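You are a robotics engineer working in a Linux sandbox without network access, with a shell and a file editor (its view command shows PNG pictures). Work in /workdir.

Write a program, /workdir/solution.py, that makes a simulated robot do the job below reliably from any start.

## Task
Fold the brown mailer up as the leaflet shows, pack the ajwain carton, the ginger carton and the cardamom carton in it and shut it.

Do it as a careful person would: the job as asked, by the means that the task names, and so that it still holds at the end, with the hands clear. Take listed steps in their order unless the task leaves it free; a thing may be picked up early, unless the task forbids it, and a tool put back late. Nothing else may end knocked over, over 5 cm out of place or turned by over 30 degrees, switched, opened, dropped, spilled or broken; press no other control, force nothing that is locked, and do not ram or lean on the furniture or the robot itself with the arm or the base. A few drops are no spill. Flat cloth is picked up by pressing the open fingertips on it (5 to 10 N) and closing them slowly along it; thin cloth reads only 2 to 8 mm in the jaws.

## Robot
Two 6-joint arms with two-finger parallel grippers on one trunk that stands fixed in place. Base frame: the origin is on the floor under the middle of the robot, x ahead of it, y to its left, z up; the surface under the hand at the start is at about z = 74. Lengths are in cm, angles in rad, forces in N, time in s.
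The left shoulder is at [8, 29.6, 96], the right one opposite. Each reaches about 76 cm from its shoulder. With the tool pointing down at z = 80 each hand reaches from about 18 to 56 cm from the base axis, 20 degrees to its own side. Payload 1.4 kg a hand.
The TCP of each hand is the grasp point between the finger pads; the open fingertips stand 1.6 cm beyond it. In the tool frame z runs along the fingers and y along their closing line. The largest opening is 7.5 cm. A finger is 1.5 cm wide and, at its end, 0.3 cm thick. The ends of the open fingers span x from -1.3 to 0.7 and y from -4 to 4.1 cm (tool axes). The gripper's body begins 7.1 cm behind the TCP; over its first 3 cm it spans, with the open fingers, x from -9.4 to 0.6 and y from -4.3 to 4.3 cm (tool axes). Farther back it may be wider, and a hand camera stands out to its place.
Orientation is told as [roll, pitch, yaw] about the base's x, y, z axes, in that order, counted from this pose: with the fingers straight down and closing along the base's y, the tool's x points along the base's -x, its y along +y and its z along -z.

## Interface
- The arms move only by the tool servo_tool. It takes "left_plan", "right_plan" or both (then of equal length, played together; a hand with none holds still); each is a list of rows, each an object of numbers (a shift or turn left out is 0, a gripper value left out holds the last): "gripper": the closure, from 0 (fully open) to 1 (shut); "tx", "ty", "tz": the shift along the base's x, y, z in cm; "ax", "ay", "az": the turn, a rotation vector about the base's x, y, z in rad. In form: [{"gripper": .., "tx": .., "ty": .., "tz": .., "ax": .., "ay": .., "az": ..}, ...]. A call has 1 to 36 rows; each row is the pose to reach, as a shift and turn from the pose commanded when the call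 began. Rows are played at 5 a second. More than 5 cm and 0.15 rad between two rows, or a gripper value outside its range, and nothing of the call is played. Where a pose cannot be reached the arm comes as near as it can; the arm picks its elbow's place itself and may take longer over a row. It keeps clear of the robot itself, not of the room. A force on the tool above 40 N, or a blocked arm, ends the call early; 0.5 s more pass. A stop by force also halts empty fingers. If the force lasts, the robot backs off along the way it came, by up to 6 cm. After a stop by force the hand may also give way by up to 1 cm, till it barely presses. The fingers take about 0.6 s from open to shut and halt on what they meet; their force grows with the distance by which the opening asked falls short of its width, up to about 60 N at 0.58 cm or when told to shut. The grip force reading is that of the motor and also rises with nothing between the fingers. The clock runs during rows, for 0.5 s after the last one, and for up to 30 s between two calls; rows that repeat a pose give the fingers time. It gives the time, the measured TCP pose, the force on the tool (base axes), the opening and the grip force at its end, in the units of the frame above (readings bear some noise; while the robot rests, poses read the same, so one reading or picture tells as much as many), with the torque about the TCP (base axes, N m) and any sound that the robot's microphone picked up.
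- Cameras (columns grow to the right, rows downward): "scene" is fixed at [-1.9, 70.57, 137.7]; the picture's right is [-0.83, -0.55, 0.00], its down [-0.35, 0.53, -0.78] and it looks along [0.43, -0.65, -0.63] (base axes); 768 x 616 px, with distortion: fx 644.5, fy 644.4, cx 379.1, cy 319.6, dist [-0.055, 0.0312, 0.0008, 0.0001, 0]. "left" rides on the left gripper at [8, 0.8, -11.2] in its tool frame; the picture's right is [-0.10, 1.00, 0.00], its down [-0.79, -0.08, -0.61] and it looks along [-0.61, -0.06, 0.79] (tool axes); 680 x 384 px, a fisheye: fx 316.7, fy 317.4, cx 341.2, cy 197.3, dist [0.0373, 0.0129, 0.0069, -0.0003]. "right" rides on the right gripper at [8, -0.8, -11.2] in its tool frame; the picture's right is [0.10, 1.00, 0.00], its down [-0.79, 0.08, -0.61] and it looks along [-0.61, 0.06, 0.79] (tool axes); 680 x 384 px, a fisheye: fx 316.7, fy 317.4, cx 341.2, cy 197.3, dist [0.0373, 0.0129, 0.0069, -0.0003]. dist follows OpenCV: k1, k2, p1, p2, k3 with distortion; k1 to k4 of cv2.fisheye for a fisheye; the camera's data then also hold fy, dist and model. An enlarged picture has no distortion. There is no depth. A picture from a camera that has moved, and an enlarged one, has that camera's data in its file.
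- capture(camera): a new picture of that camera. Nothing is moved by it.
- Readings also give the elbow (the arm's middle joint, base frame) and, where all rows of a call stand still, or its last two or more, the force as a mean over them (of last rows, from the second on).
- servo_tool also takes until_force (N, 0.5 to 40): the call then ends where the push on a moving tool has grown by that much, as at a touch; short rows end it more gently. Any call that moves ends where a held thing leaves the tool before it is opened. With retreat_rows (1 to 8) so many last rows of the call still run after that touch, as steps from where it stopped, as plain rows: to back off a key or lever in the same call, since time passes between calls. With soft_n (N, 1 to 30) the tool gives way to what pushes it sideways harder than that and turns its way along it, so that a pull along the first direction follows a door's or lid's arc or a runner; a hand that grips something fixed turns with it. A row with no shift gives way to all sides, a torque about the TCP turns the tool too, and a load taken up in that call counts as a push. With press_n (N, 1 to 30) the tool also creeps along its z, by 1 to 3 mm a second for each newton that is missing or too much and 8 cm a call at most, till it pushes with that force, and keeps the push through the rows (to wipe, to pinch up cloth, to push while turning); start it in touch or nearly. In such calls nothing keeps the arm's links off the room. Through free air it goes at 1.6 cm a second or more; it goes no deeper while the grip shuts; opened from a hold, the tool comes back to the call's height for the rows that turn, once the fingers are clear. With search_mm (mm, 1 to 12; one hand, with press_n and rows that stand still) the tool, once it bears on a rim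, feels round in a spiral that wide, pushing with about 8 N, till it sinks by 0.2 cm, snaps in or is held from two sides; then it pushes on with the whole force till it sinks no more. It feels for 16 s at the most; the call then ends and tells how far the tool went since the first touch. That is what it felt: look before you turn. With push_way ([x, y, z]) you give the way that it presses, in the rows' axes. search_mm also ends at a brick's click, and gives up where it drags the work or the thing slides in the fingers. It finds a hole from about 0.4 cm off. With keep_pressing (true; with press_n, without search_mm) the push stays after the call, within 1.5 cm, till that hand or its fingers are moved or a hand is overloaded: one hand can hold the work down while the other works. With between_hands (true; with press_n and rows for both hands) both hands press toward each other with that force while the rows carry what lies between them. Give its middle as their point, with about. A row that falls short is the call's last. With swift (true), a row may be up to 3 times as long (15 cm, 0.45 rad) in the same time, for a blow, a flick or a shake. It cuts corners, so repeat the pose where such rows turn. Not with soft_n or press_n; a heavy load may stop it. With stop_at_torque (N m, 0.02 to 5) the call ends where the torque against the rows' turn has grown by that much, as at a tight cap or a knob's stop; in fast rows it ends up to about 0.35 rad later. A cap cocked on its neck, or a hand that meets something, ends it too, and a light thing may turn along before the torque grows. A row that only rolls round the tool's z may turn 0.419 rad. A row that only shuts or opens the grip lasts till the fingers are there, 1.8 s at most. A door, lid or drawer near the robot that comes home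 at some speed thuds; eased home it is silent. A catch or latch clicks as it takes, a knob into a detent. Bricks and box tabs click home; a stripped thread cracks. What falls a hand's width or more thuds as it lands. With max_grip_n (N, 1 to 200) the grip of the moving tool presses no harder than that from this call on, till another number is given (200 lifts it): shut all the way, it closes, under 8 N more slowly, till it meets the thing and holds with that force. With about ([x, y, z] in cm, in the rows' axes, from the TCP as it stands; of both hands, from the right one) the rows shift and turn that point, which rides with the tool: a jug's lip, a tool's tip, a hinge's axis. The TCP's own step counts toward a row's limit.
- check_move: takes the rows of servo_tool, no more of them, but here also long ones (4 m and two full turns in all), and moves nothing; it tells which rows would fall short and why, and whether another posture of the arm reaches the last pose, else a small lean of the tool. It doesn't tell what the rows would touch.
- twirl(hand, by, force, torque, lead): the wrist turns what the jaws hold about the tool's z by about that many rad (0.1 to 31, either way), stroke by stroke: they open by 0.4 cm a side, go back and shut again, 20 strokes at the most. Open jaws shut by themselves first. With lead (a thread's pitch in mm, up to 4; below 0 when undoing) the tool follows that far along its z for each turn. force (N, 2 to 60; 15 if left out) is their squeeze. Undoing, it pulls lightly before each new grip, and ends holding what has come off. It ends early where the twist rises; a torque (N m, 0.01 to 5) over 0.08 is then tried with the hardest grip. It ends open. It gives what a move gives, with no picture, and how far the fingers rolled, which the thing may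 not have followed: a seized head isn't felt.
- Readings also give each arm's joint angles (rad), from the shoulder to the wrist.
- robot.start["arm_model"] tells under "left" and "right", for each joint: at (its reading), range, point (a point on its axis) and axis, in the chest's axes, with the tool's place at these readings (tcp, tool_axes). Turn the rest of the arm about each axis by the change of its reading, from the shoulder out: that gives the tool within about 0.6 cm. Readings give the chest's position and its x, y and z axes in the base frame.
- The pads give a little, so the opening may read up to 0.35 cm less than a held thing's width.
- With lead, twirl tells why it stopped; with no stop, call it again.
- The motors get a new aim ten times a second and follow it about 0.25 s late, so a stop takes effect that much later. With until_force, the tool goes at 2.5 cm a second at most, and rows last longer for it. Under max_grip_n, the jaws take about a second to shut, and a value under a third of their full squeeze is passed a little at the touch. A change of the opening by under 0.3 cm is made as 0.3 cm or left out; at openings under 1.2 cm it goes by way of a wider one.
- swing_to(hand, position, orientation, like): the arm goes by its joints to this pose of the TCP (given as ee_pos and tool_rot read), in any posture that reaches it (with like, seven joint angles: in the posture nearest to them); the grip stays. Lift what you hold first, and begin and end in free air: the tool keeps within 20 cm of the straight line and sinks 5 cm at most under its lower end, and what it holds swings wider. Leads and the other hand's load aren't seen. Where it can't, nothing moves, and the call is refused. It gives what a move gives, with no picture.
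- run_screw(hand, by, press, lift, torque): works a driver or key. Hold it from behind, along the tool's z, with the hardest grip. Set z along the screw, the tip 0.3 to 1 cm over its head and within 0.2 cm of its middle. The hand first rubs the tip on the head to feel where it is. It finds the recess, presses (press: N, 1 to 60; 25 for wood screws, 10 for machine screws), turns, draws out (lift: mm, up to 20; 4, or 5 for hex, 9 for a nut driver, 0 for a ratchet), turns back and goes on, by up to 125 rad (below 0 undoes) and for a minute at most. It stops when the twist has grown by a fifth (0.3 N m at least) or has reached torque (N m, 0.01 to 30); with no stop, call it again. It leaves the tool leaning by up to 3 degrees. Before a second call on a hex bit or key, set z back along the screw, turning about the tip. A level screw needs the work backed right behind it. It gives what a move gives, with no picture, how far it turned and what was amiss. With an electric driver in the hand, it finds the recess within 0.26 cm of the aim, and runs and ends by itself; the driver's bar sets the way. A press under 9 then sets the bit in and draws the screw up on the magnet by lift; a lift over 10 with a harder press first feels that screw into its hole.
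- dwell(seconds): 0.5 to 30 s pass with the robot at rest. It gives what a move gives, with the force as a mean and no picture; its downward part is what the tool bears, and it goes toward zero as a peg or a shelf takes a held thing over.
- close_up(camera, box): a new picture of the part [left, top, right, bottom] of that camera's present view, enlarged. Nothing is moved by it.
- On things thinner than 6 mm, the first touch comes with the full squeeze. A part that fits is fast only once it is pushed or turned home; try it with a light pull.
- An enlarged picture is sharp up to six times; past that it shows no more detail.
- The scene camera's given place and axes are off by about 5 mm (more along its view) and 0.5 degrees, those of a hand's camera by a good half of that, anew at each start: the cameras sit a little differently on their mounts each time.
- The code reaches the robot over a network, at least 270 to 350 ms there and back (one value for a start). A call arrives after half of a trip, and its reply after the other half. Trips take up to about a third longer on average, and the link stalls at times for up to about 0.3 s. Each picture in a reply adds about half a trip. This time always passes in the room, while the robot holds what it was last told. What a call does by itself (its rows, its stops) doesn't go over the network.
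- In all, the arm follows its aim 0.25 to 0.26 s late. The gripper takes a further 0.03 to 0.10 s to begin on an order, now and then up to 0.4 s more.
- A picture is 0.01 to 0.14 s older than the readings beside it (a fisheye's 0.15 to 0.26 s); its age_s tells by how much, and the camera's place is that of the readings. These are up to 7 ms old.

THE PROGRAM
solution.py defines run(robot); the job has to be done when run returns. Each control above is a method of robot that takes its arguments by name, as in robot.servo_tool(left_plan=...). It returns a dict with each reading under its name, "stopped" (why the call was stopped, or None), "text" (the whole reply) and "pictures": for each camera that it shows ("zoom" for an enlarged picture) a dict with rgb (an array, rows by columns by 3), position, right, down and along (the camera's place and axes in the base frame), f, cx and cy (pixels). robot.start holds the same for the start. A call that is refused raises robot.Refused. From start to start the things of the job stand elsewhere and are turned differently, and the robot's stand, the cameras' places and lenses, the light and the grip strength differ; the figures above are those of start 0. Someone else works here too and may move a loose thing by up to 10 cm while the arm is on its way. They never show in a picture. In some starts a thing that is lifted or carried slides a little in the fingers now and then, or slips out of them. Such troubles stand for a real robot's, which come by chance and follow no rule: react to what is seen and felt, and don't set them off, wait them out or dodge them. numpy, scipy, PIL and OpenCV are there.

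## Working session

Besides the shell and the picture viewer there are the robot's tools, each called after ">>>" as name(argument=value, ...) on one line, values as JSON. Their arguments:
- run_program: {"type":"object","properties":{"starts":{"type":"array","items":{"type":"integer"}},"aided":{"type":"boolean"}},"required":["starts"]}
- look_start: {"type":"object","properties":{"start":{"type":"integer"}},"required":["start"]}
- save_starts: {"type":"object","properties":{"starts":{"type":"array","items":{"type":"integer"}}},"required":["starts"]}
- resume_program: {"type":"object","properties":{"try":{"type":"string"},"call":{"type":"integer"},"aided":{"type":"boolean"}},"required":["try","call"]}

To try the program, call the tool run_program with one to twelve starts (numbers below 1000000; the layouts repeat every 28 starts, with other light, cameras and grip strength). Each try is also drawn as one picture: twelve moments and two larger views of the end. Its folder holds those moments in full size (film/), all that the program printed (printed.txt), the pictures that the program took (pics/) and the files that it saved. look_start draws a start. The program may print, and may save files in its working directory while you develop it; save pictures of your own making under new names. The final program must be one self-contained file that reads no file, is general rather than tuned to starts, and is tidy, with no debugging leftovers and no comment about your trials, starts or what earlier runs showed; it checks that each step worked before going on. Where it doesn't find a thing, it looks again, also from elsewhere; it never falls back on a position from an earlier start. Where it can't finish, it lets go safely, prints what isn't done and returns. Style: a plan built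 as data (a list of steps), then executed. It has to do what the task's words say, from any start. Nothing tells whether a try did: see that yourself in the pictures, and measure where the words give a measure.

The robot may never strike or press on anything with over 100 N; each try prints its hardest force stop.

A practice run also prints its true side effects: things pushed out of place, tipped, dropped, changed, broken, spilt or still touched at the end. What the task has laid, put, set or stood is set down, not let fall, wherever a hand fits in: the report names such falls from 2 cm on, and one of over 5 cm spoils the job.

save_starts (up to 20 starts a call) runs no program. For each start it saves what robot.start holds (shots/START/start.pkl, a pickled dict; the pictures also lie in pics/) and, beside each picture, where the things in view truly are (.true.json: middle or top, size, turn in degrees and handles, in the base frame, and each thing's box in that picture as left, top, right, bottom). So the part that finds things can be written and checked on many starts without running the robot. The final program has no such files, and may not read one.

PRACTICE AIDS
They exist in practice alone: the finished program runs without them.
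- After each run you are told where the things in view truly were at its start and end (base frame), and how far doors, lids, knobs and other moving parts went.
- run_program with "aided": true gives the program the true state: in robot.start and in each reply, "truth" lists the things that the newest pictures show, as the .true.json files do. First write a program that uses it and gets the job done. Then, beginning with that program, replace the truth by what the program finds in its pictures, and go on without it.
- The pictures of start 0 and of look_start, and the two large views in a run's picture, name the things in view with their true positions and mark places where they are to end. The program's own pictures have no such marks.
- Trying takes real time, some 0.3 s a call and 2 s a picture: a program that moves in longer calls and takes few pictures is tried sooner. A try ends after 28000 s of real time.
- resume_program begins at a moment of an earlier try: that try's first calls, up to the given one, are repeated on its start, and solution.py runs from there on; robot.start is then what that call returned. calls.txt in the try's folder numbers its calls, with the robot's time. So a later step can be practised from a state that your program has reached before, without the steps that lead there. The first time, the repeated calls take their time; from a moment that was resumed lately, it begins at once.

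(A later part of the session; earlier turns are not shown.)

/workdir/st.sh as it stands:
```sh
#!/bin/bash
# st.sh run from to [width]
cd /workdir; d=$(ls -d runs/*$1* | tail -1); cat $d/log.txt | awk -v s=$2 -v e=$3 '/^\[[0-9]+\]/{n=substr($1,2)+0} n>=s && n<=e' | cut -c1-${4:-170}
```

```bash
cd /workdir && ./st.sh 101_start34 13 14 170 | grep -v TEXT | head -22; for r in 29 31 32 34 36 37 41 44 47 54; do echo "$r: $(./st.sh 101_start$r 14 15 200 | grep bent | head -2 | cut -c1-100 | tr '\n' ';')"; done
```

```text
[13] fold in the right back ear call 324 t=656
  holding left 23
  over rbe=157 |l -4.3,-0.8,0.2 P-0,-0,-22 |r 6.1,4.0,2.1 P-1,1,-1
  look16 40.7,-0.3,-91 leak0.1 err 0.3,-0.1,0.0 Lid:-14/-4 lfe:81/11 lbe:85/90
  end M-0.1,-0.3 y-0 rbe=92
[14] lift the edge of the left side call 337 t=699
  squeezed 0.39 M-0.1,0.3 y1 F=87 |l -27.5,-3.0,0.9 P-0,1,0 |r 4.1,-5.7,4.9 P0,0,0
  holding right 26
  bent M0.2,0.3 y-0 F=72 lt=11 li=-1 |l -18.8,2.8,10.1 e0.4,0,0 P-0,-0,-1 |r 4.1,-1.0,0.4 P1,-0,-22
  look17 41.2,-0.7,-92 leak0.1 err 0.2,-0.3,-0.8 Lid:-14/-4 lfe:80/11 lbe:84/90 lt:2/9 li:2/-2
TROUBLE the left outer stands at 2 degrees
  fail M-0.2,-0.2 y1 lt=9
  look18 41.3,-0.7,-92 leak0.2 err 0.2,-0.2,-0.8 Lid:-14/-4 lfe:78/11 lbe:83/90 lt:2/9 li:2/-2
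  squeezed 0.0 M-1.1,1.7 y6 F=63 B=75 |l -27.7,-2.7,0.8 P0,0,0 |r 3.9,-5.5,5.0 P-0,-0,-0
  holding right 24
  bent M0.5,-0.8 y1 F=72 lt=11 |l -18.8,2.9,10.3 P0,0,-1 |r 4.0,-1.0,0.4 P1,-0,-21
  look19 40.7,-1.4,-91 leak0.2 err 0.2,-0.3,-0.3 Lid:-14/-4 lfe:76/11 lbe:82/90 lt:2/10 li:2/-2
TROUBLE the left outer stands at 2 degrees
  fail M-0.3,-0.2 y0 lt=10
  look20 40.7,-1.4,-91 leak0.2 err 0.2,-0.3,-0.2 Lid:-14/-4 lfe:74/11 lbe:82/90 lt:2/10 li:2/-2
  squeezed 0.0 M-1.0,1.4 y3 F=64 |l -27.6,-3.2,0.7 e-0.1,-0.4,-0.3 P1,1,-1 |r 4.0,-5.7,4.8 P0,-0,1
  holding right 23
29:   bent M0.3,0.1 y-1 F=89 lo=39 lt=9 li=8 |l -19.2,3.0,10.1 P1,0,0 |r 4.4,-0.8,0.5 P-0,0,-24;  bent M-0.6,0.3 y2 F=88 ro=39 rt=10 ri=9 |l -4.3,-0.8,0.6 P0,0,-24 |r 19.1,2.9,10.2 P-1,0,0;
31:   bent M0.6,-0.2 y-1 lo=38 lt=9 li=9 |l -19.2,2.8,10.0 P1,1,0 |r 4.4,-0.9,0.5 P-0,0,-24;  bent M-0.3,-0.1 y-0 F=89 B=77 ro=39 rt=9 ri=8 |l -4.2,-0.7,0.5 P0,-0,-23 |r 19.1,2.9,10.0 P-1,1,0;
32:   bent M0.7,0 y-1 lo=38 lt=9 li=8 |l -19.1,2.7,10.1 P1,1,-1 |r 4.5,-0.9,0.6 P-1,0,-25;  bent M-0.3,0.1 y1 F=88 B=79 ro=40 rt=9 ri=8 |l -4.1,-0.7,0.7 P-0,0,-23 |r 19.1,2.8,10.1 P-1,1,0;
34:   bent M0.2,0.3 y-0 F=72 lt=11 li=-1 |l -18.8,2.8,10.1 e0.4,0,0 P-0,-0,-1 |r 4.1,-1.0,0.4 P1,-0,-22;  bent M0.5,-0.8 y1 F=72 lt=11 |l -18.8,2.9,10.3 P0,0,-1 |r 4.0,-1.0,0.4 P1,-0,-21;
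36:   bent M0.4,-0.1 y-2 F=89 lo=39 lt=9 li=8 |l -19.1,2.9,10.0 P1,0,0 |r 4.3,-0.7,0.6 P0,-0,-23;  bent M-0.2,-0.1 y-0 F=88 B=78 ro=39 rt=9 ri=8 |l -4.0,-0.9,0.6 P-0,0,-23 |r 19.1,2.7,10.0 P-1,1,1;
37:   bent M0.4,-0.1 y-1 F=88 lo=39 lt=9 li=9 |l -19.1,2.7,10.1 P1,0,-0 |r 4.2,-0.8,0.4 P0,-0,-23;  bent M-0.3,-0.2 y-0 F=88 ro=39 rt=9 ri=8 |l -4.2,-0.8,0.4 P-1,-0,-22 |r 19.1,2.7,10.0 P-1,-0,0;
41:   bent M0.2,0.1 y-0 F=88 lo=38 lt=9 li=8 |l -19.3,2.8,10.0 P2,2,-0 |r 3.9,-0.9,0.4 P1,-0,-22;  bent M-0.5,-0.2 y1 B=76 ro=38 rt=9 ri=8 |l -4.1,-0.8,0.5 P-0,0,-23 |r 19.1,2.9,9.9 P-1,0,0;
44:   bent M0.8,-0.2 y-0 F=89 lo=39 lt=9 li=8 |l -19.1,2.9,10.0 P1,0,-0 |r 4.3,-0.8,0.6 P-0,0,-23;  bent M-0.4,-0.2 y2 ro=40 rt=9 ri=8 |l -4.2,-0.7,0.5 P-0,-0,-23 |r 19.1,2.8,10.2 P-1,1,1;
47:   bent M0.2,0 y-1 F=87 lo=38 lt=9 li=9 |l -19.1,2.8,10.2 P1,0,-0 |r 4.3,-0.8,0.4 P-0,0,-24;  bent M-0.7,0.0 y1 F=87 ro=39 rt=9 ri=9 |l -4.1,-1.0,0.4 P-0,-0,-23 |r 19.1,2.8,10.1 P-1,1,-0;
54:   bent M0.6,0.1 y-1 F=89 lo=39 lt=9 li=9 |l -19.1,2.9,10.1 P0,-0,0 |r 4.3,-0.8,0.5 P-0,0,-23;  bent M-0.6,-0.1 y2 ro=39 rt=9 ri=9 |l -4.2,-0.7,0.4 P-0,-0,-23 |r 19.2,2.8,10.2 P-2,1,-0;
```

```bash
cd /workdir && for r in 29 31 32 36 37 41 44 47 54; do echo "$r: $(./st.sh 101_start$r 21 22 200 | grep 'parted\|put\|end' | sed 's/ P[-0-9,]*$//' | tr '\n' ';' | sed 's/  */ /g' | cut -c1-330)"; done
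```

```text
29:  parted M0,0.1 y1 F=89 ajw(5.4,0.3,1.1,-1) gin(-5.6,0.1,1.1,1) |r -0.2,1.5,1.4; end Lid=-16; put ajw(5.5,0.3,1.1,-1) car(0.2,0.8,1.1,-1) |r 0.0,-1.1,0.8; end M0.0,-0.1 y1 ajw(5.8,0.4,1.1,1) gin(-5.6,0.2,1.1,1) car(0.1,1.0,1.1,-2);
31:  parted M-0.3,0.1 y0 ajw(6.0,0.6,1.1,4) gin(-5.2,0.5,1.1,-3) |r 0.0,1.4,0.9; end M-0.2,0.1 y0 ajw(5.9,0.7,1.1,4) gin(-5.3,0.5,1.1,-3); put car(0.2,0.1,1.1,0) |r 0.0,-1.0,0.9; end M0.0,-0.1 y0;
32:  parted M0.2,0.2 y0 ajw(5.3,0.2,1.1,1) gin(-6.0,0.1,1.1,0) |r -0.3,1.6,1.1; end; put car(0.0,0.5,1.1,0 tilt1) |r 0.1,-1.1,1.1; end M0.1,0.1 y-0 ajw(5.4,0.3,1.1,2) gin(-6.1,0.1,1.1,0) car(-0.1,0.5,1.1,0);
36:  parted M0.1,-0.1 y0 ajw(5.6,0.8,1.1,4) gin(-5.7,0.3,1.1,-1) |r 0,1.2,1.0; end; put car(0.2,0.2,1.1,0) |r 0.2,-1.1,0.6 e0.3,-0.4,-0.1; end M0.0,-0.1 y-0 ajw(6.1,0.7,1.1,5) gin(-5.6,0.2,1.1,-1) car(0.2,0.1,1.1,0);
37:  parted M0,-0.2 y0 ajw(5.6,0.8,1.1,4) gin(-5.6,0.6,1.1,-3) |r -0.2,1.5,1.0; end; put car(0.3,0.0,1.1,1) |r 0.2,-1.3,0.6 e0.3,-0.5,-0.2; end M0,-0.2 y-1 ajw(5.8,1.0,1.1,5) gin(-5.6,0.5,1.1,-2);
41:  parted M0,0.3 y2 ajw(5.4,0.2,1.1,2) gin(-5.7,0.4,1.1,-3) |r -0.2,1.4,1.1; end; put car(0.2,-0.1,1.1,-2 tilt1) |r 0.1,-1.1,0.9; end M0,-0.3 y0 ajw(5.5,0.2,1.1,2) car(0.1,0,1.1,-1);
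44:  parted M0.2,-0.1 y1 ajw(5.7,0.2,1.1,3) gin(-5.7,0.3,1.1,-2) |r 0.0,1.3,0.8; end; put car(0,0.3,1.1,-2) |r 0.1,-1.0,0.7; end;
47:  parted M-0.1,0 y-0 ajw(5.5,0.3,1.1,2) gin(-5.5,0.7,1.1,0) |r -0.1,1.4,1.2; end; put car(0.3,0,1.1,-1) |r 0.2,-1.1,0.6; end M-0.4,-0.2 y-1 ajw(5.8,0.3,1.1,3);
54:  parted ajw(5.5,0.5,1.1,2) gin(-5.7,0.3,1.1,-3) |r -0.2,1.3,1.0; end; put car(0.1,0.2,1.1,0) |r 0.1,-0.9,0.6; end M-0.2,-0.1 y0 ajw(5.6,0.6,1.1,3) car(-0.1,0.3,1.1,0);
```

```bash
cd /workdir && ls && wc -l src/*.py && cat src/job.py
```

```text
__pycache__
dry.py
dryall.sh
exp
fin.py
last.sh
lg.sh
mk.py
mk.sh
pics
runs
shots
sm.sh
solution.py
src
st.sh
start0
tmp
  271 src/base.py
  114 src/dev.py
    1 src/exp.py
  816 src/job.py
   11 src/main.py
   99 src/model.py
   57 src/plan.py
  238 src/vision.py
 1607 total


# ---- The job ----
class Frame:
    """Axes to work in; they may be a mirror image, so that one motion serves both sides."""
    def __init__(self, origin, *axes):
        self.origin, self.A = origin, np.column_stack(axes)

    def p(self, *a): return self.origin + self.A @ vec(*a)
    def d(self, *a): return self.A @ vec(*a)
    def of(self, p): return (p - self.origin) @ self.A
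    def tool(self, z, x): return tool(self.d(*z), self.d(*x))

    def way(self, p, R, gap=None, f=(0, 0, 0), off=TIP): return Way(self.p(*p), R, gap, self.d(*f), off)


def crease(box, name, toward=(-1, 0, 0)):
    """The frame of a crease: out along the unfolded panel, along the crease, and the way the panel folds."""
    parent, at, way, _ = PANELS[name]
    R = box.panels()[0][NAMES.index(parent)]
    out = R @ vec(*way, 0)
    along = np.cross(R[:, 2], out)
    return Frame(box.point(parent, *at), out, along * np.sign(along @ toward), R[:, 2])


def stance(hand, inward=0, forward=0, yaw=0):
    """Fingers down, then pointing inward and forward by these angles; yaw swings the camera to the hand's own side."""
    s = SIDE[hand]
    return tool((tand(forward), -s * tand(inward), -1), (-cosd(yaw), s * sind(yaw), 0))


def pad(R, side, gap, x=0.0):
    """The end of the pad that lies toward side, in the tool frame."""
    return TIP + (x, np.sign(R[:, 1] @ side) * gap / 2, 0)


# Tool poses for the survey: ahead of and beside the blank, height, and the stance.
SURVEY = [(-4, 24, 22, 0, 0, 0), (-4, 14, 20, 10, 0, 70), (4, 20, 13, 0, -10, 100), (0, 0, 12, 25, -8, 85),
          (6, 16, 10, 35, 0, 25), (-7, 14, 9, 50, 20, 10), (-6, 3, 14, 0, 15, 0), (-2, 8, 16, 15, 20, -30)]
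# Tool places and stances from which the hands search the table.
SWEEP = [(41, 24, 4, 0, 85), (31, 33, 0, 0, 0), (36, 30, 0, 0, -55), (28, 32, 0, -20, 20), (40, 36, 0, 10, 40)]
HOME = 40, 0, -90            # where the box is folded, its front toward the robot
LEAN = 17                    # the tool's lean toward the robot that fits it between the box's walls
SHORT_OF = 1.0               # how far short of its middle a carton is taken, so that the gripper clears the lid


class Hands:
    """Moves that serve all parts of the job."""
    def __init__(self, robot):
        self.bot = Bot(robot)
        self.arm = self.bot.arm
        self.box, self.cartons, self.views, self.load = None, {}, [], None

    def go(self, hand, *ways, **options): self.bot.move({hand: list(ways)}, **options)

    def wait(self, seconds): self.bot.robot.dwell(seconds=seconds)

    def post(self, hand):
        """Where a hand waits, and looks at the mailer."""
        return Way((41, 24 * SIDE[hand], TABLE + 19), stance(hand, 4, 0, 85), GAPE)

    def perch(self, hand):
        """From where a hand sees the raised lid."""
        return Way((39, 19 * SIDE[hand], TABLE + 31), stance(hand, 14, 10, 85), GAPE)

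    def park(self, hands=HANDS): self.bot.move({h: [Way((34, 36 * SIDE[h], TABLE + 22), stance(h, yaw=30), GAPE)] for h in hands})

    def eased(self, hand, way):
        """The waypoint, with the tool leaning away from the shoulder as far as the arm needs to reach it."""
        axis = unit(np.cross(way.p - (6, 30 * SIDE[hand], 0), UP))
        for lean in range(0, 50, 4):
            leaning = way.but(R=turn(axis * np.radians(lean)) @ way.R)
            if self.arm[hand].reaches(leaning): return leaning
        return way

    def settle(self, hand, way, within=0.15, rounds=3):
        """Brings the tool to the waypoint, making up for what the readings say it falls short."""
        arm, extra = self.arm[hand], np.zeros(3)
        for _ in range(rounds):
            miss = way.p - arm.tip()
            if norm(miss) < within: break
            extra += 0.8 * miss
            self.go(hand, way.but(extra), hold=1)

    def squeeze(self, hand, way, force, width):
        """Shuts the jaws with this force; says whether they came to about this width."""
        for _ in range(4):
            self.go(hand, way, hold=4, max_grip_n=force)
            if self.arm[hand].width < width + 0.15: break
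        trace(self, f'squeezed {self.arm[hand].width}')
        return abs(self.arm[hand].width - width) < 0.5

    def withdraw(self):
        """Each hand lets go, backs out along its fingers, and goes aside on the robot's side of the work."""
        for hand, arm in self.arm.items():
            try:
                if self.load and self.load[0] == hand: self.put_back()
                p, R = arm.pose()
                free = Way(p + R @ TIP, R, min(arm.width + 1, GAPE))
                self.go(hand, free, hold=2, max_grip_n=200)
                if SIDE[hand] * p[1] > 20 and p[2] > TABLE + 15: continue
                back = free.but(UP * 2 - R[:, 2] * 7)
                high = Way((31, back.p[1], max(back.p[2], TABLE + 18)), stance(hand, 10, 0, 20))
                self.go(hand, *[w for w in (back, high) if arm.reaches(w)], high.but(p=vec(32, 28 * SIDE[hand], TABLE + 20)))
            except Trouble as why:
                print(f'The {hand} hand did not get clear: {why}')


class Eyes(Hands):
    """Finds the mailer and the cartons, and each arm's true kinematics."""
    def survey(self):
        start = self.bot.robot.start['pictures']
        self.park()
        before = self.bot.photo('scene')
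        first = [self.bot.photo(h) for h in HANDS]
        box, score = spot_blank([before] + first + [View(start['scene'])] * (self.box is None))
        if score < 0.5: raise Trouble('the blank is not in view')
        self.box = box = fit([before], box, dict(x=3, y=3, yaw=6), reaches=(24, 12, 6, 3))[0]
        middle, views = box.point('base', 0, 4), []
        for hand in HANDS:
            s, arm = SIDE[hand], self.arm[hand]
            for ahead, beside, height, *angles in SURVEY:
                p = np.clip(middle[0] + ahead, 32, 48), s * np.clip(s * middle[1] + beside, -2, 32), TABLE + height
                way = Way(p, stance(hand, *angles), GAPE)
                if arm.reaches(way):
                    self.go(hand, way, hold=1)
                    views.append(self.bot.photo(hand))
            self.park()
        after = self.bot.photo('scene')
        gain, loss = likeness([after], box) - likeness([before], box)
        log('  survey', gain, loss, likeness([before], box))
        if loss - gain > 0.04 * likeness([before], box)[0]: raise Trouble('the blank was moved during the survey')
        self.box = self.calibrate(views, box)
        for name in CARTONS:
            found = find_carton(after, name)
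            if found is not None: self.cartons[name] = found

    def calibrate(self, views, box):
        seen = []
        for v in views:
            _, (shift,), (edges,), solution = fit([v], box, {}, play=(2.0, 0.08), reaches=(40, 30, 20, 12, 8, 4, 3))
            scale = np.repeat((2.0, 0.08), 3)
            spread = np.linalg.inv(solution.jac.T @ solution.jac) * np.outer(scale, scale) + np.diag(np.repeat((0.08, 0.003), 3) ** 2)
            if edges.found.sum() > 60: seen.append((v, v.moved(shift), np.linalg.cholesky(np.linalg.inv(spread)).T))
        prior = np.r_[.02, .02, .02, .06, .03, .04, 1.2, .5, .3, .006, .015, .005, .3, .3, .3, .005, .005, .005]
        scale = np.r_[1.0, 1.0, 0.8, prior, prior]

        def misses(y):
            x = y * scale
            Q, out = spin(x[2]), []
            part = dict(zip(HANDS, x[3:].reshape(2, -1)))
            chain = {h: self.arm[h].told.adjusted(part[h]) for h in HANDS}
            for v, fitted, weight in seen:
                at, axes = v.placed(chain[v.hand].fk(v.q), part[v.hand][12:])
                at = Q.T @ (at - box.origin - (*x[:2], 0)) + box.origin
                m = weight @ np.r_[at - fitted.at, rotvec((axes @ Q).T @ fitted.axes)]
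                out.append(m / (1 + (m @ m) / 30) ** 0.25)
            return np.r_[np.concatenate(out), y]
        solution = least_squares(misses, np.zeros(len(scale)), max_nfev=30)
        x = solution.x * scale
        log('  calib', np.round(norm(solution.fun[:-len(scale)].reshape(-1, 6), axis=1)).astype(int))
        for h, part in zip(HANDS, x[3:].reshape(2, -1)):
            arm = self.arm[h]
            arm.true, arm.mount = arm.told.adjusted(part), part[12:]
            p, R = arm.true.fk(arm.goal)
            arm.aim = Way(p + R @ TIP, R, arm.aim.gap)
        return box.changed(dict(x=x[0], y=x[1], yaw=x[2]))

    def look(self, expected=()):
        """Both hands look at the mailer, for its pose and its creases; some should now stand as expected."""
        views, expected = [], dict(expected)
        for post in [self.perch] * ('lid' in expected) + [self.post]:
            self.bot.move({h: [post(h)] for h in HANDS}, hold=1)
            views += [self.bot.photo(h) for h in HANDS]
        keep(self, views, expected)
        self.views, self.box = views, assess(views, self.box.but(expected), list(expected))
        card, table = likeness(views, self.box)
        report(self, card, table)
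        if card < 4000 or table > 0.15 * card: raise Trouble('the mailer does not look as it should')

    def spot(self, name):
        """Where a carton lies, roughly: from the scene camera, or else as the hands sweep the table."""
        def views():
            yield self.bot.photo('scene')
            for x, y, *angles in SWEEP:
                self.bot.move({h: [Way((x, y * SIDE[h], TABLE + 21), stance(h, *angles), GAPE)] for h in HANDS}, hold=1)
                yield from map(self.bot.photo, HANDS)
        for view in views():
            found = find_carton(view, name)
            if found is not None: return found
        raise Trouble(f'the {name} carton is not in view')


class Packer(Eyes):
    """Handles the cartons."""
    @staticmethod
    def hand_for(pose): return 'left' if pose[1] > 0 else 'right'

    @staticmethod
    def lying(way): return vec(*way.p[:2], atand(way.R[1, 0], way.R[0, 0]))

    def grips(self, hand, pose, leans=(LEAN, 8, 0, -8, -16, 26, 35)):
        """The ways in which the open jaws can stand round a carton that lies on the table."""
        along = spin(pose[2])[:, 0]
        along *= np.sign(along[:2] @ (pose[:2] - (6, 30 * SIDE[hand])))
        for lean in leans:
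            for d in (along, -along):
                way = Way(vec(*pose[:2], TABLE + 0.25 + abs(lean) / 80) - SHORT_OF * d, tool(tand(lean) * d - UP, -d), GAPE)
                if all(self.arm[hand].reaches(way.but(UP * z), 0.1) for z in (0, 7)): yield way

    def astride(self, hand, name, *leans):
        """The first of these that the robot can get to, with a little room to spare; or None."""
        for way in self.grips(hand, self.cartons[name], *leans):
            if self.bot.allows(hand, way.but(UP * 3.5), way.but((-0.7, 0, -0.3)), way.but((-0.7, 0, 3.5))): return way

    def seek(self, name):
        """Finds a carton from close by, from several sides if need be; returns the hand that saw it."""
        for again in (False, True):
            if again or name not in self.cartons: self.cartons[name] = self.spot(name)
            pose = self.cartons[name]
            if self.box['front'] > 60 and self.inside(pose): raise Trouble(f'the {name} carton lies amiss in the box')
            hand = self.hand_for(pose)
            turns = [grip.R for grip in self.grips(hand, pose, [LEAN])][:1] + [stance(hand, yaw=yaw) for yaw in (70, 0, 110, -60)]
            for R in turns:
                ways = (Way(vec(*pose[:2], TABLE + z) + unit(R[:, 0] * (1, 1, 0)) * back, R, GAPE) for back, z in ((7, 7), (2, 9), (15, 10), (24, 12)))
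                paths = ((self.eased(hand, way.but(UP * 4)), way) for way in ways if self.arm[hand].reaches(way))
                path = next((path for path in paths if self.bot.allows(hand, *path, path[1].but((-1, 0, 0)))), None)
                if not path: continue
                self.go(hand, *path, hold=1)
                found = find_carton(self.bot.photo(hand), name)
                report_carton(self, name, found)
                if found is not None:
                    self.cartons[name] = found
                    return hand if norm(found[:2] - pose[:2]) < 4 else self.seek(name)
        raise Trouble(f'the {name} carton is not to be made out')

    def draw_in(self, hand, name):
        """A fingertip on top of a carton that the jaws cannot get at draws it to where they can."""
        pose, arm = self.cartons[name], self.arm[hand]
        top = vec(*pose[:2], TABLE + CARTONS[name][2] + 0.2)
        pull = unit(vec(42, np.clip(abs(pose[1]), 30, 44) * SIDE[hand], top[2]) - top)
        above = (self.eased(hand, Way(top + UP * 6, stance(hand, 0, *angles), 0)) for angles in ((0, 0), (-10, 85), (-25, 85), (-25, -70)))
        way = next((w.but(p=top) for w in above if self.bot.allows(hand, w, w.but(p=top - (0.5, 0, 1.5)), w.but(p=top + 7 * pull))), None)
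        if not way: raise Trouble(f'the {name} carton is out of reach')
        self.go(hand, way.but(UP * 6), way.but(UP * 1.5))
        self.go(hand, way, way.but(f=-6 * UP), way.but(f=2.5 * pull - 6 * UP), way.but(7 * pull, f=2.5 * pull - 6 * UP), step=1.2, hold=1)
        self.go(hand, way.but(7 * pull), way.but(7 * pull + 6 * UP))
        pose[:2] += 7 * pull[:2]

    def in_jaws(self, hand, name, bottom):
        """Where the held carton is, from the fingertips; None if the camera cannot make it out."""
        if abs(self.arm[hand].width - CARTONS[name][1]) > 0.5: raise Trouble(f'the {name} carton is not in the jaws')
        tip = self.arm[hand].tip()
        found = find_carton(self.bot.photo(hand), name, tip[2] - bottom)
        log('  in jaws', None if found is None else np.r_[found[:2] - tip[:2], found[2]], self.arm[hand].width)
        return None if found is None else vec(*found[:2] - tip[:2], 0) @ self.arm[hand].pose()[1]

    def pick(self, hand, name, way):
        """Takes a carton gently and lifts it a little; returns the fingertips' height over its bottom, and its place in the jaws."""
        self.go(hand, way.but(UP * 3.5))
        self.settle(hand, way.but(UP * 3.5), rounds=1)
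        self.go(hand, way, step=1.5, hold=1)
        self.settle(hand, way, 0.25, 1)
        held = self.squeeze(hand, self.arm[hand].aim.but(gap=0), 8, CARTONS[name][1] - 0.05)
        bottom = self.arm[hand].tip()[2] - TABLE
        if not held or bottom > 1.2: raise Trouble(f'the jaws missed the {name} carton')
        self.load = hand, name, way
        self.go(hand, way.but(UP * 2, gap=0), step=1.5, hold=1, carrying=True)
        return bottom, self.in_jaws(hand, name, bottom)

    def put(self, hand, name, way, room):
        """Sets the held carton down at the waypoint, opens the jaws by so much, and rises."""
        self.go(hand, way.but(UP * 2.5, gap=0), step=2, hold=1, carrying=True)
< truncated lines 302-582 >
...gle, 6.1, min(push, 11.5), 0), (128, 6.1, 3.5, 0), (100, 6, 0.5, 0), (60, 6, 0, 0)), step=1.5)
        self.go(hand, F.way((12, along + 1, 8), R))

    def raise_back(self):
        holder, hand = self.hands()
        F = crease(self.box, 'back')
        R = F.tool((-1, -0.5, -0.78), (0, 1, 0))
        arc = lambda *knots: self.arc(F, 2, knots, lambda a: R)
        self.go(hand, F.way((27, 2, 12), R, 0))
        self.hold_behind(holder)
        if self.box['back'] < 30:
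            self.slip_under(hand, F, 24.85, 2, R)
            self.go(hand, *arc((1.5, 23.7, 0, 2), (12, 23.5, 0.7, 0), (40, 23.1, 1, 0), (115, 23.1, 1, 0), (50, 23.1, 0, 0)), step=3.5)
        self.go(hand, *arc((45, 20, 0, 0), (45, 6, 0, 0), (70, 6, 3.5, 0)), step=2.5)
        self.overfold(hand, F, 2, R, 154)
        self.go(hand, F.way((24, 3, 14), R))
        self.unhold(holder, 4)
        self.go(holder, self.arm[holder].aim.but(F.d(-12, 0, 7)))
        self.box['lid'] = -14

    def raise_front(self):
        hand, holder = self.hands()
        F = crease(self.box, 'front')
        R = F.tool((-1, 0.2, -0.7), (0, 1, 0))
        self.go(hand, F.way((10, 3, 8), R, 0))
        self.hold(holder, F.p(-8.2, -3, 0), F.tool((0, 0, -1), (0, 1, 0)), self.round_lid(holder))
        if self.box['front'] < 30: self.slip_under(hand, F, 7.25, 3, R)
        self.go(hand, *self.arc(F, 3, [(6, 6.2, 1, 3), (25, 6.1, 4.5, 3), (50, 6, 3.5, 0), (70, 6, 3.5, 0)], lambda a: R), step=1.5)
        self.overfold(hand, F, 3, R, 150)
        self.unhold(holder)
        self.go(holder, *self.round_lid(holder)[::-1])

    def side(self, hand):
        """The box's axes as seen from this hand's side: outward, toward the lid, and up."""
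        R = spin(self.box['yaw'])
        return Frame(self.box.origin, -SIDE[hand] * R[:, 0], R[:, 1], UP)

    def beside(self, hand, gap=0):
        S = self.side(hand)
        return S.way((22, -4, 15), S.tool((-0.5, 0, -1), (0, -1, 0)), gap)

    def steady(self, hand):
        """This hand reaches in between the walls and holds the base down."""
        S = self.side(hand)
        R = S.tool((-tand(11), tand(LEAN), -1), (0, -1, 0))
        self.hold(hand, S.p(4.2, -0.7, CARD / 2), R, [S.way((13, -4, 13), R, 0)] * int(S.of(self.arm[hand].tip())[0] > 10))

    def unsteady(self, hand):
        self.unhold(hand, 11)
        S, aim = self.side(hand), self.arm[hand].aim
        self.go(hand, aim.but(S.d(15 - S.of(aim.p)[0], -4, 3)))

    def fold_ear(self, hand, wall):
        S, name = self.side(hand), f'{hand} {wall} ear'
        F = crease(self.box, name, UP)
        R = lambda a: S.tool((-1, 0, -1.15), (0, np.interp(a, (-55, -10), (-0.35, -0.1)), 1))
        arc = lambda *knots: [w.but(UP * (TABLE + 2.1 - w.p[2])) for w in self.arc(F, 5.65 + 2, knots, R, behind=0.55)]
        rest = min(self.box[name], 20)
        reach = arc((rest - 36, 4.6, 0, 0), (rest - 4, 4.3, 0, 0), (rest + 30, 4.3, 1.7, 0), (90, 4.4, 1.7, 0), (150, 4.3, 1.7, 0))
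        self.steady(OTHER[hand])
        self.go(hand, self.beside(hand), S.way((21, 0, 8), R(0)), reach[0].but(S.d(7, 0, 1)), reach[0])
        self.go(hand, *reach, step=1.5)
        trace(self, 'over')
        self.wait(4)
        self.go(hand, *arc((150, 4.3, 1.7, 0), (120, 4.4, 0, 0), (60, 4.6, 0, 0)), step=1.5)
        self.go(hand, S.way((19, 0, 5), R(0)), self.beside(hand))
        self.unsteady(OTHER[hand])

    def side_arc(self, hand, *knots):
        S, F = self.side(hand), crease(self.box, f'{hand} outer')
        return self.arc(F, -2.8, knots, lambda a: S.tool((-sind(55), tand(np.interp(a, (15, 70), (17, 40))), -cosd(55)), (0, -1, 0)))

    def start_side(self, hand):
        """The other hand tips the box up by its front; a finger gets under the side's flap, and bends it up a little."""
        S, holder, R = self.side(hand), OTHER[hand], self.side_arc(hand, (0, 0, 0, 0), (0, 0, 0, 0))[0].R
        under = lambda u, z: S.way((u, -2.8, z), R, 0)
        self.go(hand, under(26, 14), under(28, 9), under(27.5, 1))
        self.clasp(holder, LEAN, 5, [self.by_corner(holder)])
        self.go(holder, self.by_front(holder, self.box, 0, 7.3), hold=1)
        self.go(hand, under(27, 0.5), under(23.7, 0.5), step=0.8)
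        self.go(holder, self.by_front(holder, self.box, 0, 5.1), step=1, hold=1)
        self.unclasp(holder)
        self.steady(holder)
        self.go(hand, *self.side_arc(hand, (2, 13.9, 0, 0), (14, 13.8, 1, 0), (48, 13.6, 1, 0)), step=2.5, hold=10)
        trace(self, 'bent')
        self.go(hand, *self.side_arc(hand, (48, 13.6, 1, 0), (6, 13.8, 0, 0)), under(28, 2), under(28, 9), self.beside(hand), step=2.5)
        self.unsteady(holder)

    def fold_side(self, hand):
        self.steady(OTHER[hand])
        if self.box[f'{hand} outer'] < 80: self.roll_side(hand)
        else: self.go(hand, self.beside(hand), self.on_wall(hand, 4).but(self.side(hand).d(0, -3, 8)), self.on_wall(hand, 4))
        self.go(OTHER[hand], self.arm[OTHER[hand]].aim.but(f=-9 * UP))
        locked = self.lock_side(hand)
        self.unsteady(OTHER[hand])
        if not locked: raise Trouble(f'the tabs of the {hand} side did not click')
        self.box = self.box.but({f'{hand} top': 90, f'{hand} inner': 90, 'front': 89, 'back': 89})

    def true_up(self, hand):
        """The open jaws go round the lid's wing, and the far finger draws the back wall upright."""
        S = self.side(hand)
        R = S.tool((-1, -0.03, -0.7), (0, 0.1, 1))
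        way = lambda u, v, z, push=0: S.way((u, v, z), R, GAPE, (0, -push, 0), pad(R, S.d(0, 1, 0), GAPE))
        behind = S.of(self.box.but(dict(lid=-14)).point('lid', 0, 19.5))[1] + 3
        self.steady(OTHER[hand])
        self.go(hand, self.beside(hand), way(18.5, behind, 15), way(9.8, behind, 9.8))
        self.go(hand, way(9.8, 6, 9.8, 1), step=0.8, hold=4)
        trace(self, 'nudged')
        self.go(hand, way(9.8, 9.8, 9.8), way(18.5, 10, 15), self.beside(hand))
        self.unsteady(OTHER[hand])

    def roll_side(self, hand):
        """A finger raises the side, and the jaws roll its inner wall over the ears."""
        S, F, outer = self.side(hand), crease(self.box, f'{hand} outer'), self.box[f'{hand} outer']
        R = lambda tilt: S.tool((-sind(tilt), tand(40), -cosd(tilt)), (0, -1, 0))
        knots = ((115, 5.9, 50, 1), (140, 5.7, 28, 6.5), (165, 5.5, 15, 7.5), (190, 5.5, 10, 7.2), (215, 5.5, 5, 5.6), (238, 5.6, 0, 4), (255, 5.7, 0, 2.6))
        if self.box[f'{hand} top'] < 25:
            ways = self.side_arc(hand, (0.45 * outer, 13.6, 0, 0), (outer + 6, 13.8, 1, 0), (100, 13.6, 1, 0))
            self.go(hand, ways[0].but(S.d(4.5, 0, 11)), ways[0].but(S.d(4.5, 0, 0.5)))
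            self.go(hand, ways[0], step=1.2)
        else:
            ways = self.arc(F, -2.8, ((outer - 25, 6, 0, 0), (outer + 10, 6, 2, 0), (90, 6, 2, 0)), lambda a: R(np.interp(a, (30, 90), (62, 24))), GAPE)
            ways, knots = [w.but(off=pad(w.R, S.d(1, 0, -1), GAPE)) for w in ways], knots[3:]
            self.go(hand, ways[0].but(S.d(4, 0, 1)))
        self.go(hand, *ways, step=2.5)
        trace(self, 'up')
        for angle, r, tilt, gap in knots:
            Q = turn(vec(0, -np.radians(angle), 0))
            p = vec(9.5, 2.8, 7.9) + Q @ vec(r, 0, -0.5)
            self.go(hand, S.way(p, R(tilt), gap, Q @ vec(0, 0, 2.4 * (angle < 200)), pad(R(tilt), S.d(-1, 0, 0), gap)), step=1.5)
            if norm(self.arm[hand].tip() - self.arm[hand].aim.p) > 3: raise Trouble(f'the {hand} inner wall has caught')
        trace(self, 'rolled')

    def on_wall(self, hand, gap, press=0, pull=0):
        """The jaws astride a side wall, their roots over its top, or pressing on it and pulling it outward."""
        S = self.side(hand)
        return S.way((9.4, -2.3, 7.7 if press else 8.7), S.tool((0, tand(40), -1), (0, -1, 0)), gap, (pull, 0, -press), (0.5, 0, -5.9))

    def lock_side(self, hand):
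        """The jaws squeeze the inner wall home, and the root of a finger presses its tabs into their slots."""
        S, arm, clicks = self.side(hand), self.arm[hand], self.bot.clicks
        foot = lambda *a: self.on_wall(hand, *a)
        self.go(hand, foot(2.6))
        for _ in range(8):
            self.go(hand, foot(0), hold=7)
            home = arm.width < 1.1
            self.go(hand, foot(arm.width + 0.5), hold=3)
            if home: break
        for gap, f in ((1.35, 16), (0, 20), (1.35, 20), (0, 24), (1.35, 24)):
            self.go(hand, foot(gap, 0, 4), foot(gap, f, 4), hold=6)
            log(f'  pressed {f} ' + ang(self, hand), *(f'{a.felt:.0f}' for a in self.arm.values()))
            if self.bot.clicks > clicks: break
        self.go(hand, foot(1.4, 22), hold=3)
        log(f'  home ' + ang(self, hand))
        self.go(hand, foot(1.4), foot(4), hold=2)
        self.go(hand, foot(4).but(S.d(0, -3, 8)), foot(4).but(S.d(12, -5, 11)))
        return self.bot.clicks > clicks

    def fold_wing(self, hand):
        """One finger takes the wing round, the other gets behind the lid, and the jaws crease it."""
        S, F, holder = self.side(hand), crease(self.box, f'{hand} wing', UP), OTHER[hand]

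        def way(out, n, gap=GAPE, ahead=0):
            R = F.tool((-1, -tand(35), -tand(ahead)), (0, 1, 0))
            return F.way((out, 19.0, n), R, gap, off=pad(R, F.d(0, 0, 1), gap)).but(UP * 0.5)
        self.go(hand, self.beside(hand), way(11, 6, 0))
        self.clasp(holder, via=[self.by_corner(holder)])
        self.go(hand, way(9, -2.5, 0, 10), way(4.7, -2.5, 0, 10))
        self.go(hand, *[way(*w) for w in ((4.5, 2, 0, 5), (3.6, 4.8, 4), (2, 5.8), (0, 5.6), (-2, 4.7), (-3.5, 3.8))], step=0.8)
        self.go(hand, way(-4.2, 3.0, 4.5), way(-4.4, 2.35, 2.55), step=0.7, hold=2)
        trace(self, f'creased {self.arm[hand].width}')
        self.wait(10)
        self.go(hand, way(-4.2, 3.0, 4.5), way(-2.5, 4.6), way(1, 5.5), way(6, 6.5), step=1.5)
        self.go(hand, way(11, 6, 0), self.beside(hand))
        self.unclasp(holder)
        self.go(holder, self.by_corner(holder))

    def fold_tuck(self, hand):
        """The jaws take the tuck flap from the side and turn it on its crease."""
        S, holder, first = self.side(hand), OTHER[hand], self.box['tuck']

        def way(angle, gap, u=6.0, push=0):
            lid = np.interp(angle, (60, 95), (self.box['lid'], min(self.box['lid'], -21)))
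            F, Q = crease(self.box.but(dict(lid=lid)), 'tuck', S.d(1, 0, 0)), turn(vec(0, -np.radians(angle), 0))
            return F.way(Q @ (4.2, u, 0), F.tool(Q @ (-0.6, -1, 0), Q @ (1, 0, 0)), gap, Q @ (0, 0, push))
        aside = S.way((20, -2, 19), S.tool((-0.5, 0, -1), (0, -1, 0)), 5)
        self.clasp(holder, via=[self.by_corner(holder)])
        self.go(hand, aside, way(first, 5, 13).but(UP))
        self.go(hand, way(first, 5).but(UP), step=2)
        if not self.squeeze(hand, way(first, 0).but(UP), 15, CARD): raise Trouble('the jaws missed the tuck flap')
        self.go(hand, *[way(a, 0, push=2) for a in np.linspace(first, 104, 14)], hold=10)
        trace(self, 'folded')
        self.go(hand, *[way(a, 0) for a in np.linspace(104, 60, 7)])
        self.go(hand, way(60, 3), hold=2, max_grip_n=200)
        self.go(hand, way(60, 3, 14), step=2)
        self.go(hand, aside)
        self.unclasp(holder)
        self.go(holder, self.by_corner(holder))

    def pin(self, hand):
        """This hand presses on the top of its side wall, clear of the lid's way."""
        S, u = self.side(hand), 9.2
        way = lambda u, z, f=0: S.way((u, -3.6, z), S.tool((-1, 0.15, -1.1), (0, -1, 0)), 0, (0, 0, -f))
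        self.go(hand, way(18, 14))
        for _ in range(3):
            self.go(hand, way(u, 8.8), hold=1)
            self.settle(hand, way(u, 8.8))
            self.go(hand, way(u, 7.9), way(u, 7.9, 8), step=1, hold=1)
            if self.arm[hand].tip()[2] > TABLE + 7: self.go(hand, way(u, 7.9, 19), hold=1)
            trace(self, 'pinned')
            out, _, height = S.of(self.arm[hand].tip())
            if height > 7: return
            self.go(hand, way(out, height), way(out + 2, 10))
            u -= 0.35 * np.sign(out - u)
        raise Trouble('the finger does not stay on the side wall')

    def on_lid(self, hand, lid, gap, pitch, push):
        """The far finger bears on the back of the lid."""
        S = self.side(hand)
        p, R = self.box.but(dict(lid=lid)).point('lid', 0, 20.1, 0), S.tool((-0.85, tand(pitch), -1), (1, 0, 0))
        return Way(p, R, gap, -push * S.d(0, cosd(lid), sind(lid)), pad(R, S.d(0, 1, 0), gap, 0.7))

    def lead_in(self, hand):
        """One finger bends the tuck flap down, the other comes behind the lid, and they lead the flap into the box."""
        S, lid, tuck = self.side(hand), self.box['lid'], self.box['tuck']

        def on_tuck(lid, tuck, r, gap, push=0.0, off=0.0):
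            p = self.box.but(dict(lid=lid, tuck=tuck)).point('tuck', 0, 23.91 + r, -off)
            R = self.on_lid(hand, lid, gap, np.clip(lid - 20, 0, 25), 0).R
            return Way(p, R, gap, push * S.d(0, sind(lid), -cosd(lid)), pad(R, S.d(0, -1, 0), gap, 0.7))
        self.pin(OTHER[hand])
        above = self.eased(hand, on_tuck(lid, tuck, 5.6, 0, 0, 1.5).but(UP))
        self.go(hand, S.way((16, 4, 25), S.tool((-0.9, 0.1, -1), (1, -0.5, 0)), 0), above)
        self.settle(hand, above)
        self.go(hand, on_tuck(lid, tuck, 5.6, 0), step=1, hold=1)
        for least, back, *knot in ((0, 0, 62, 5.4, GAPE, 1), (8, 5, 85, 5.2, GAPE, 2.5), (12, 10, 105, 5, 6.5, 3.5), (18, 12, 120, 4.7, 5, 3)):
            self.go(hand, on_tuck(max(least, lid - back), *knot), step=1, hold=1)
            trace(self)
        knots = (30, 4.2, 10, 2.5), (45, 4.2, 25, 3), (58, 4.2, 34, 3.5), (67, 4.4, 30, 4)
        ways = [self.on_lid(hand, *knot) for knot in knots if knot[0] > lid - 12]
        self.go(hand, *ways, step=1, hold=2)
        trace(self)
        self.settle(hand, ways[-1], 0.4)
        trace(self)
        extra = self.arm[hand].aim.p - ways[-1].p
        self.go(hand, *[self.on_lid(hand, *knot).but(extra) for knot in ((69, 4.6, 18, 4), (72, 6, 8, 4), (76, GAPE, 5, 4))], step=1, hold=1)
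        trace(self)
        self.unhold(OTHER[hand], 3)
        self.go(OTHER[hand], self.arm[OTHER[hand]].aim.but(S.d(-9, -2, 4)))

    def close_lid(self, hand):
        """Leads the tuck flap in, and presses the lid home."""
        way = lambda lid, push: self.on_lid(hand, lid, GAPE, 5, push)
        if self.box['lid'] < 68: self.lead_in(hand)
        else: self.go(hand, way(65, 0).but(UP * 5), way(self.box['lid'], 0))
        for push in (5, 9, 13):
            self.go(hand, way(90, push), step=1, hold=3)
            trace(self, 'shut')
            home = self.arm[hand].tip()[2] < way(86, 0).p[2]
            if home and push > 5: break
        self.wait(8)
        self.go(hand, way(90, 0), way(90, 0).but(UP * 8), self.post(hand))
        if not home: raise Trouble('the lid does not go all the way down')
```

```bash
cd /workdir && cat src/plan.py && cat sm.sh st.sh mk.py fin.py
```

```text
# ---- The plan ----
class Step(NamedTuple):
    words: str
    move: Callable               # what the hands do, with these arguments
    arguments: tuple = ()
    creases: dict = None         # how the creases should stand after it: {name: (expected, least, most)}
    before: Callable = None      # puts the mailer back if it has left its place


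def across(*step): return Step(*step, before=Folder.keep_across)
def at_home(*step): return Step(*step, before=Folder.keep_home)
def raised(wall): return {wall: (88, 68, 108), **{f'{hand} {wall} ear': (-25, -80, 30) for hand in HANDS}}


PLAN = [
    Step('find the blank', Folder.survey),
    *[Step(f'set the {name} carton aside', Folder.set_aside, (name,), {}) for name in CARTONS],
    Step('lay the blank across the table', Folder.lay_across),
    across('lift the edge of the front wall', Folder.start_front, (), {'front': (13, 6, 40)}),
    across('lift the edge of the tuck flap', Folder.start_tuck, (), {'tuck': (13, 6, 40)}),
    across('raise the back wall', Folder.raise_back, (), raised('back')),
    Step('raise the front wall', Folder.raise_front, (), raised('front')),
    Step('turn the box to face the robot', Folder.turn_to_face, (), {}),
    *[at_home(f'fold in the {hand} {wall} ear', Folder.fold_ear, (hand, wall), {f'{hand} {wall} ear': (88, 62, 125)})
      for hand in HANDS for wall in ('front', 'back')],
    *[at_home(f'lift the edge of the {hand} side', Folder.start_side, (hand,), {f'{hand} outer': (16, 8, 70)}) for hand in HANDS],
    at_home('set the back wall upright', Folder.true_up, ('right',), {'back': (88, 75, 105)}),
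    *[at_home(f'roll and lock the {hand} side', Folder.fold_side, (hand,), {f'{hand} outer': (90, 80, 100)}) for hand in HANDS],
    at_home('pack the ajwain carton', Folder.pack, ('ajwain', 3.6)),
    at_home('pack the ginger carton', Folder.pack, ('ginger', -3.6)),
    at_home('make room for the third carton', Folder.make_room),
    at_home('pack the cardamom carton', Folder.pack, ('cardamom', -0.1)),
    *[at_home(f'fold the {hand} lid wing', Folder.fold_wing, (hand,), {f'{hand} wing': (93, 72, 125)}) for hand in HANDS],
    at_home('fold the tuck flap', Folder.fold_tuck, ('right',), {'lid': (-14, -45, 20), 'tuck': (53, 35, 125)}),
    at_home('shut the lid', Folder.close_lid, ('right',), {'lid': (90, 80, 100), 'tuck': (90, 70, 125)}),
]


def carry_out(job, step, tries=4):
    """Does a step and looks at what came of it; if it did not work, backs off, looks, and tries again."""
    creases = step.creases or {}
    for attempt in range(tries):
        try:
            if attempt and step.move is not Folder.survey: job.look({name: job.box[name] for name in creases})
            if step.before: step.before(job)
            step.move(job, *step.arguments)
            if step.creases is not None: job.look({name: limits[0] for name, limits in creases.items()})
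            off = [name for name, (_, least, most) in creases.items() if not least < job.box[name] < most]
            if not off: return
            raise Trouble(f'the {off[0]} stands at {job.box[off[0]]:.0f} degrees')
        except Trouble as why:
            log('TROUBLE', why)
            fail(job)
            job.withdraw()
            if attempt == tries - 1: raise
#!/bin/bash
# sm.sh nruns : troubles and last step of the last runs
cd /workdir; for d in $(ls -d runs/* | sort -V | tail -${1:-1}); do echo "== $(basename $d) $(grep '^\[' $d/log.txt | tail -1 | cut -c1-70) $(grep -c DONE $d/log.txt)"; awk '/^\[[0-9]+\]/{n=$1} /^(TROUBLE|FAIL|Trace|  File|[A-Za-z]*Error)|thud/{print " ",n,$0}' $d/log.txt | cut -c1-${2:-130}; cat $d/printed.txt 2>/dev/null | cut -c1-150 | head -5; done; date
#!/bin/bash
# st.sh run from to [width]
cd /workdir; d=$(ls -d runs/*$1* | tail -1); cat $d/log.txt | awk -v s=$2 -v e=$3 '/^\[[0-9]+\]/{n=substr($1,2)+0} n>=s && n<=e' | cut -c1-${4:-170}
#!/usr/bin/env python3
"""mk.py [stop] | mk.py run[:step],run[:step].. step [stop] : builds the development solution.py"""
import sys,glob,base64,zlib,pickle,py_compile,os
os.chdir('/workdir'); a=sys.argv[1:]; state={}; stop=999
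if len(a)>=2:
    for r in a[0].split(','):
        r,step=(r.split(':')+[a[1]])[:2]
        d=sorted(glob.glob('runs/*'))[-1] if r=='-' else glob.glob(f'runs/*{r}*')[-1] if '_' in r else glob.glob(f'runs/{int(r):03d}_*')[0]
        raw=open(f'{d}/ck{step}.pkl','rb').read(); st=pickle.loads(raw)[1]; state[st['t']]=base64.b64encode(zlib.compress(raw)).decode()
        print('resume',os.path.basename(d),'call',st['n'])
    a=a[2:]
if a: stop=int(a[0])
src=''.join(open(f'src/{f}.py').read() for f in('base','model','vision','job','plan','exp','dev'))
open('solution.py','w').write(src+f'STATE={state!r}\nFIRST={os.environ.get("FIRST",0)}\nSTOP={stop}\nFAILS={os.environ.get("FAILS",2)}\n'); py_compile.compile('solution.py',doraise=True)
#!/usr/bin/env python3
"""Builds the final solution.py: the sources without their logging lines."""
import re,py_compile,os
os.chdir('/workdir')
src=open('src/head.txt').read()+''.join(open(f'src/{f}.py').read() for f in('base','model','vision','job','plan','main'))
out=[l for l in src.split('\n') if not re.match(r'\s*(log|trace|peek|snap|keep|report|report_carton|fail)\(',l)]
open('solution.py','w').write('\n'.join(out)); py_compile.compile('solution.py',doraise=True); print(len(out),'lines')
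```

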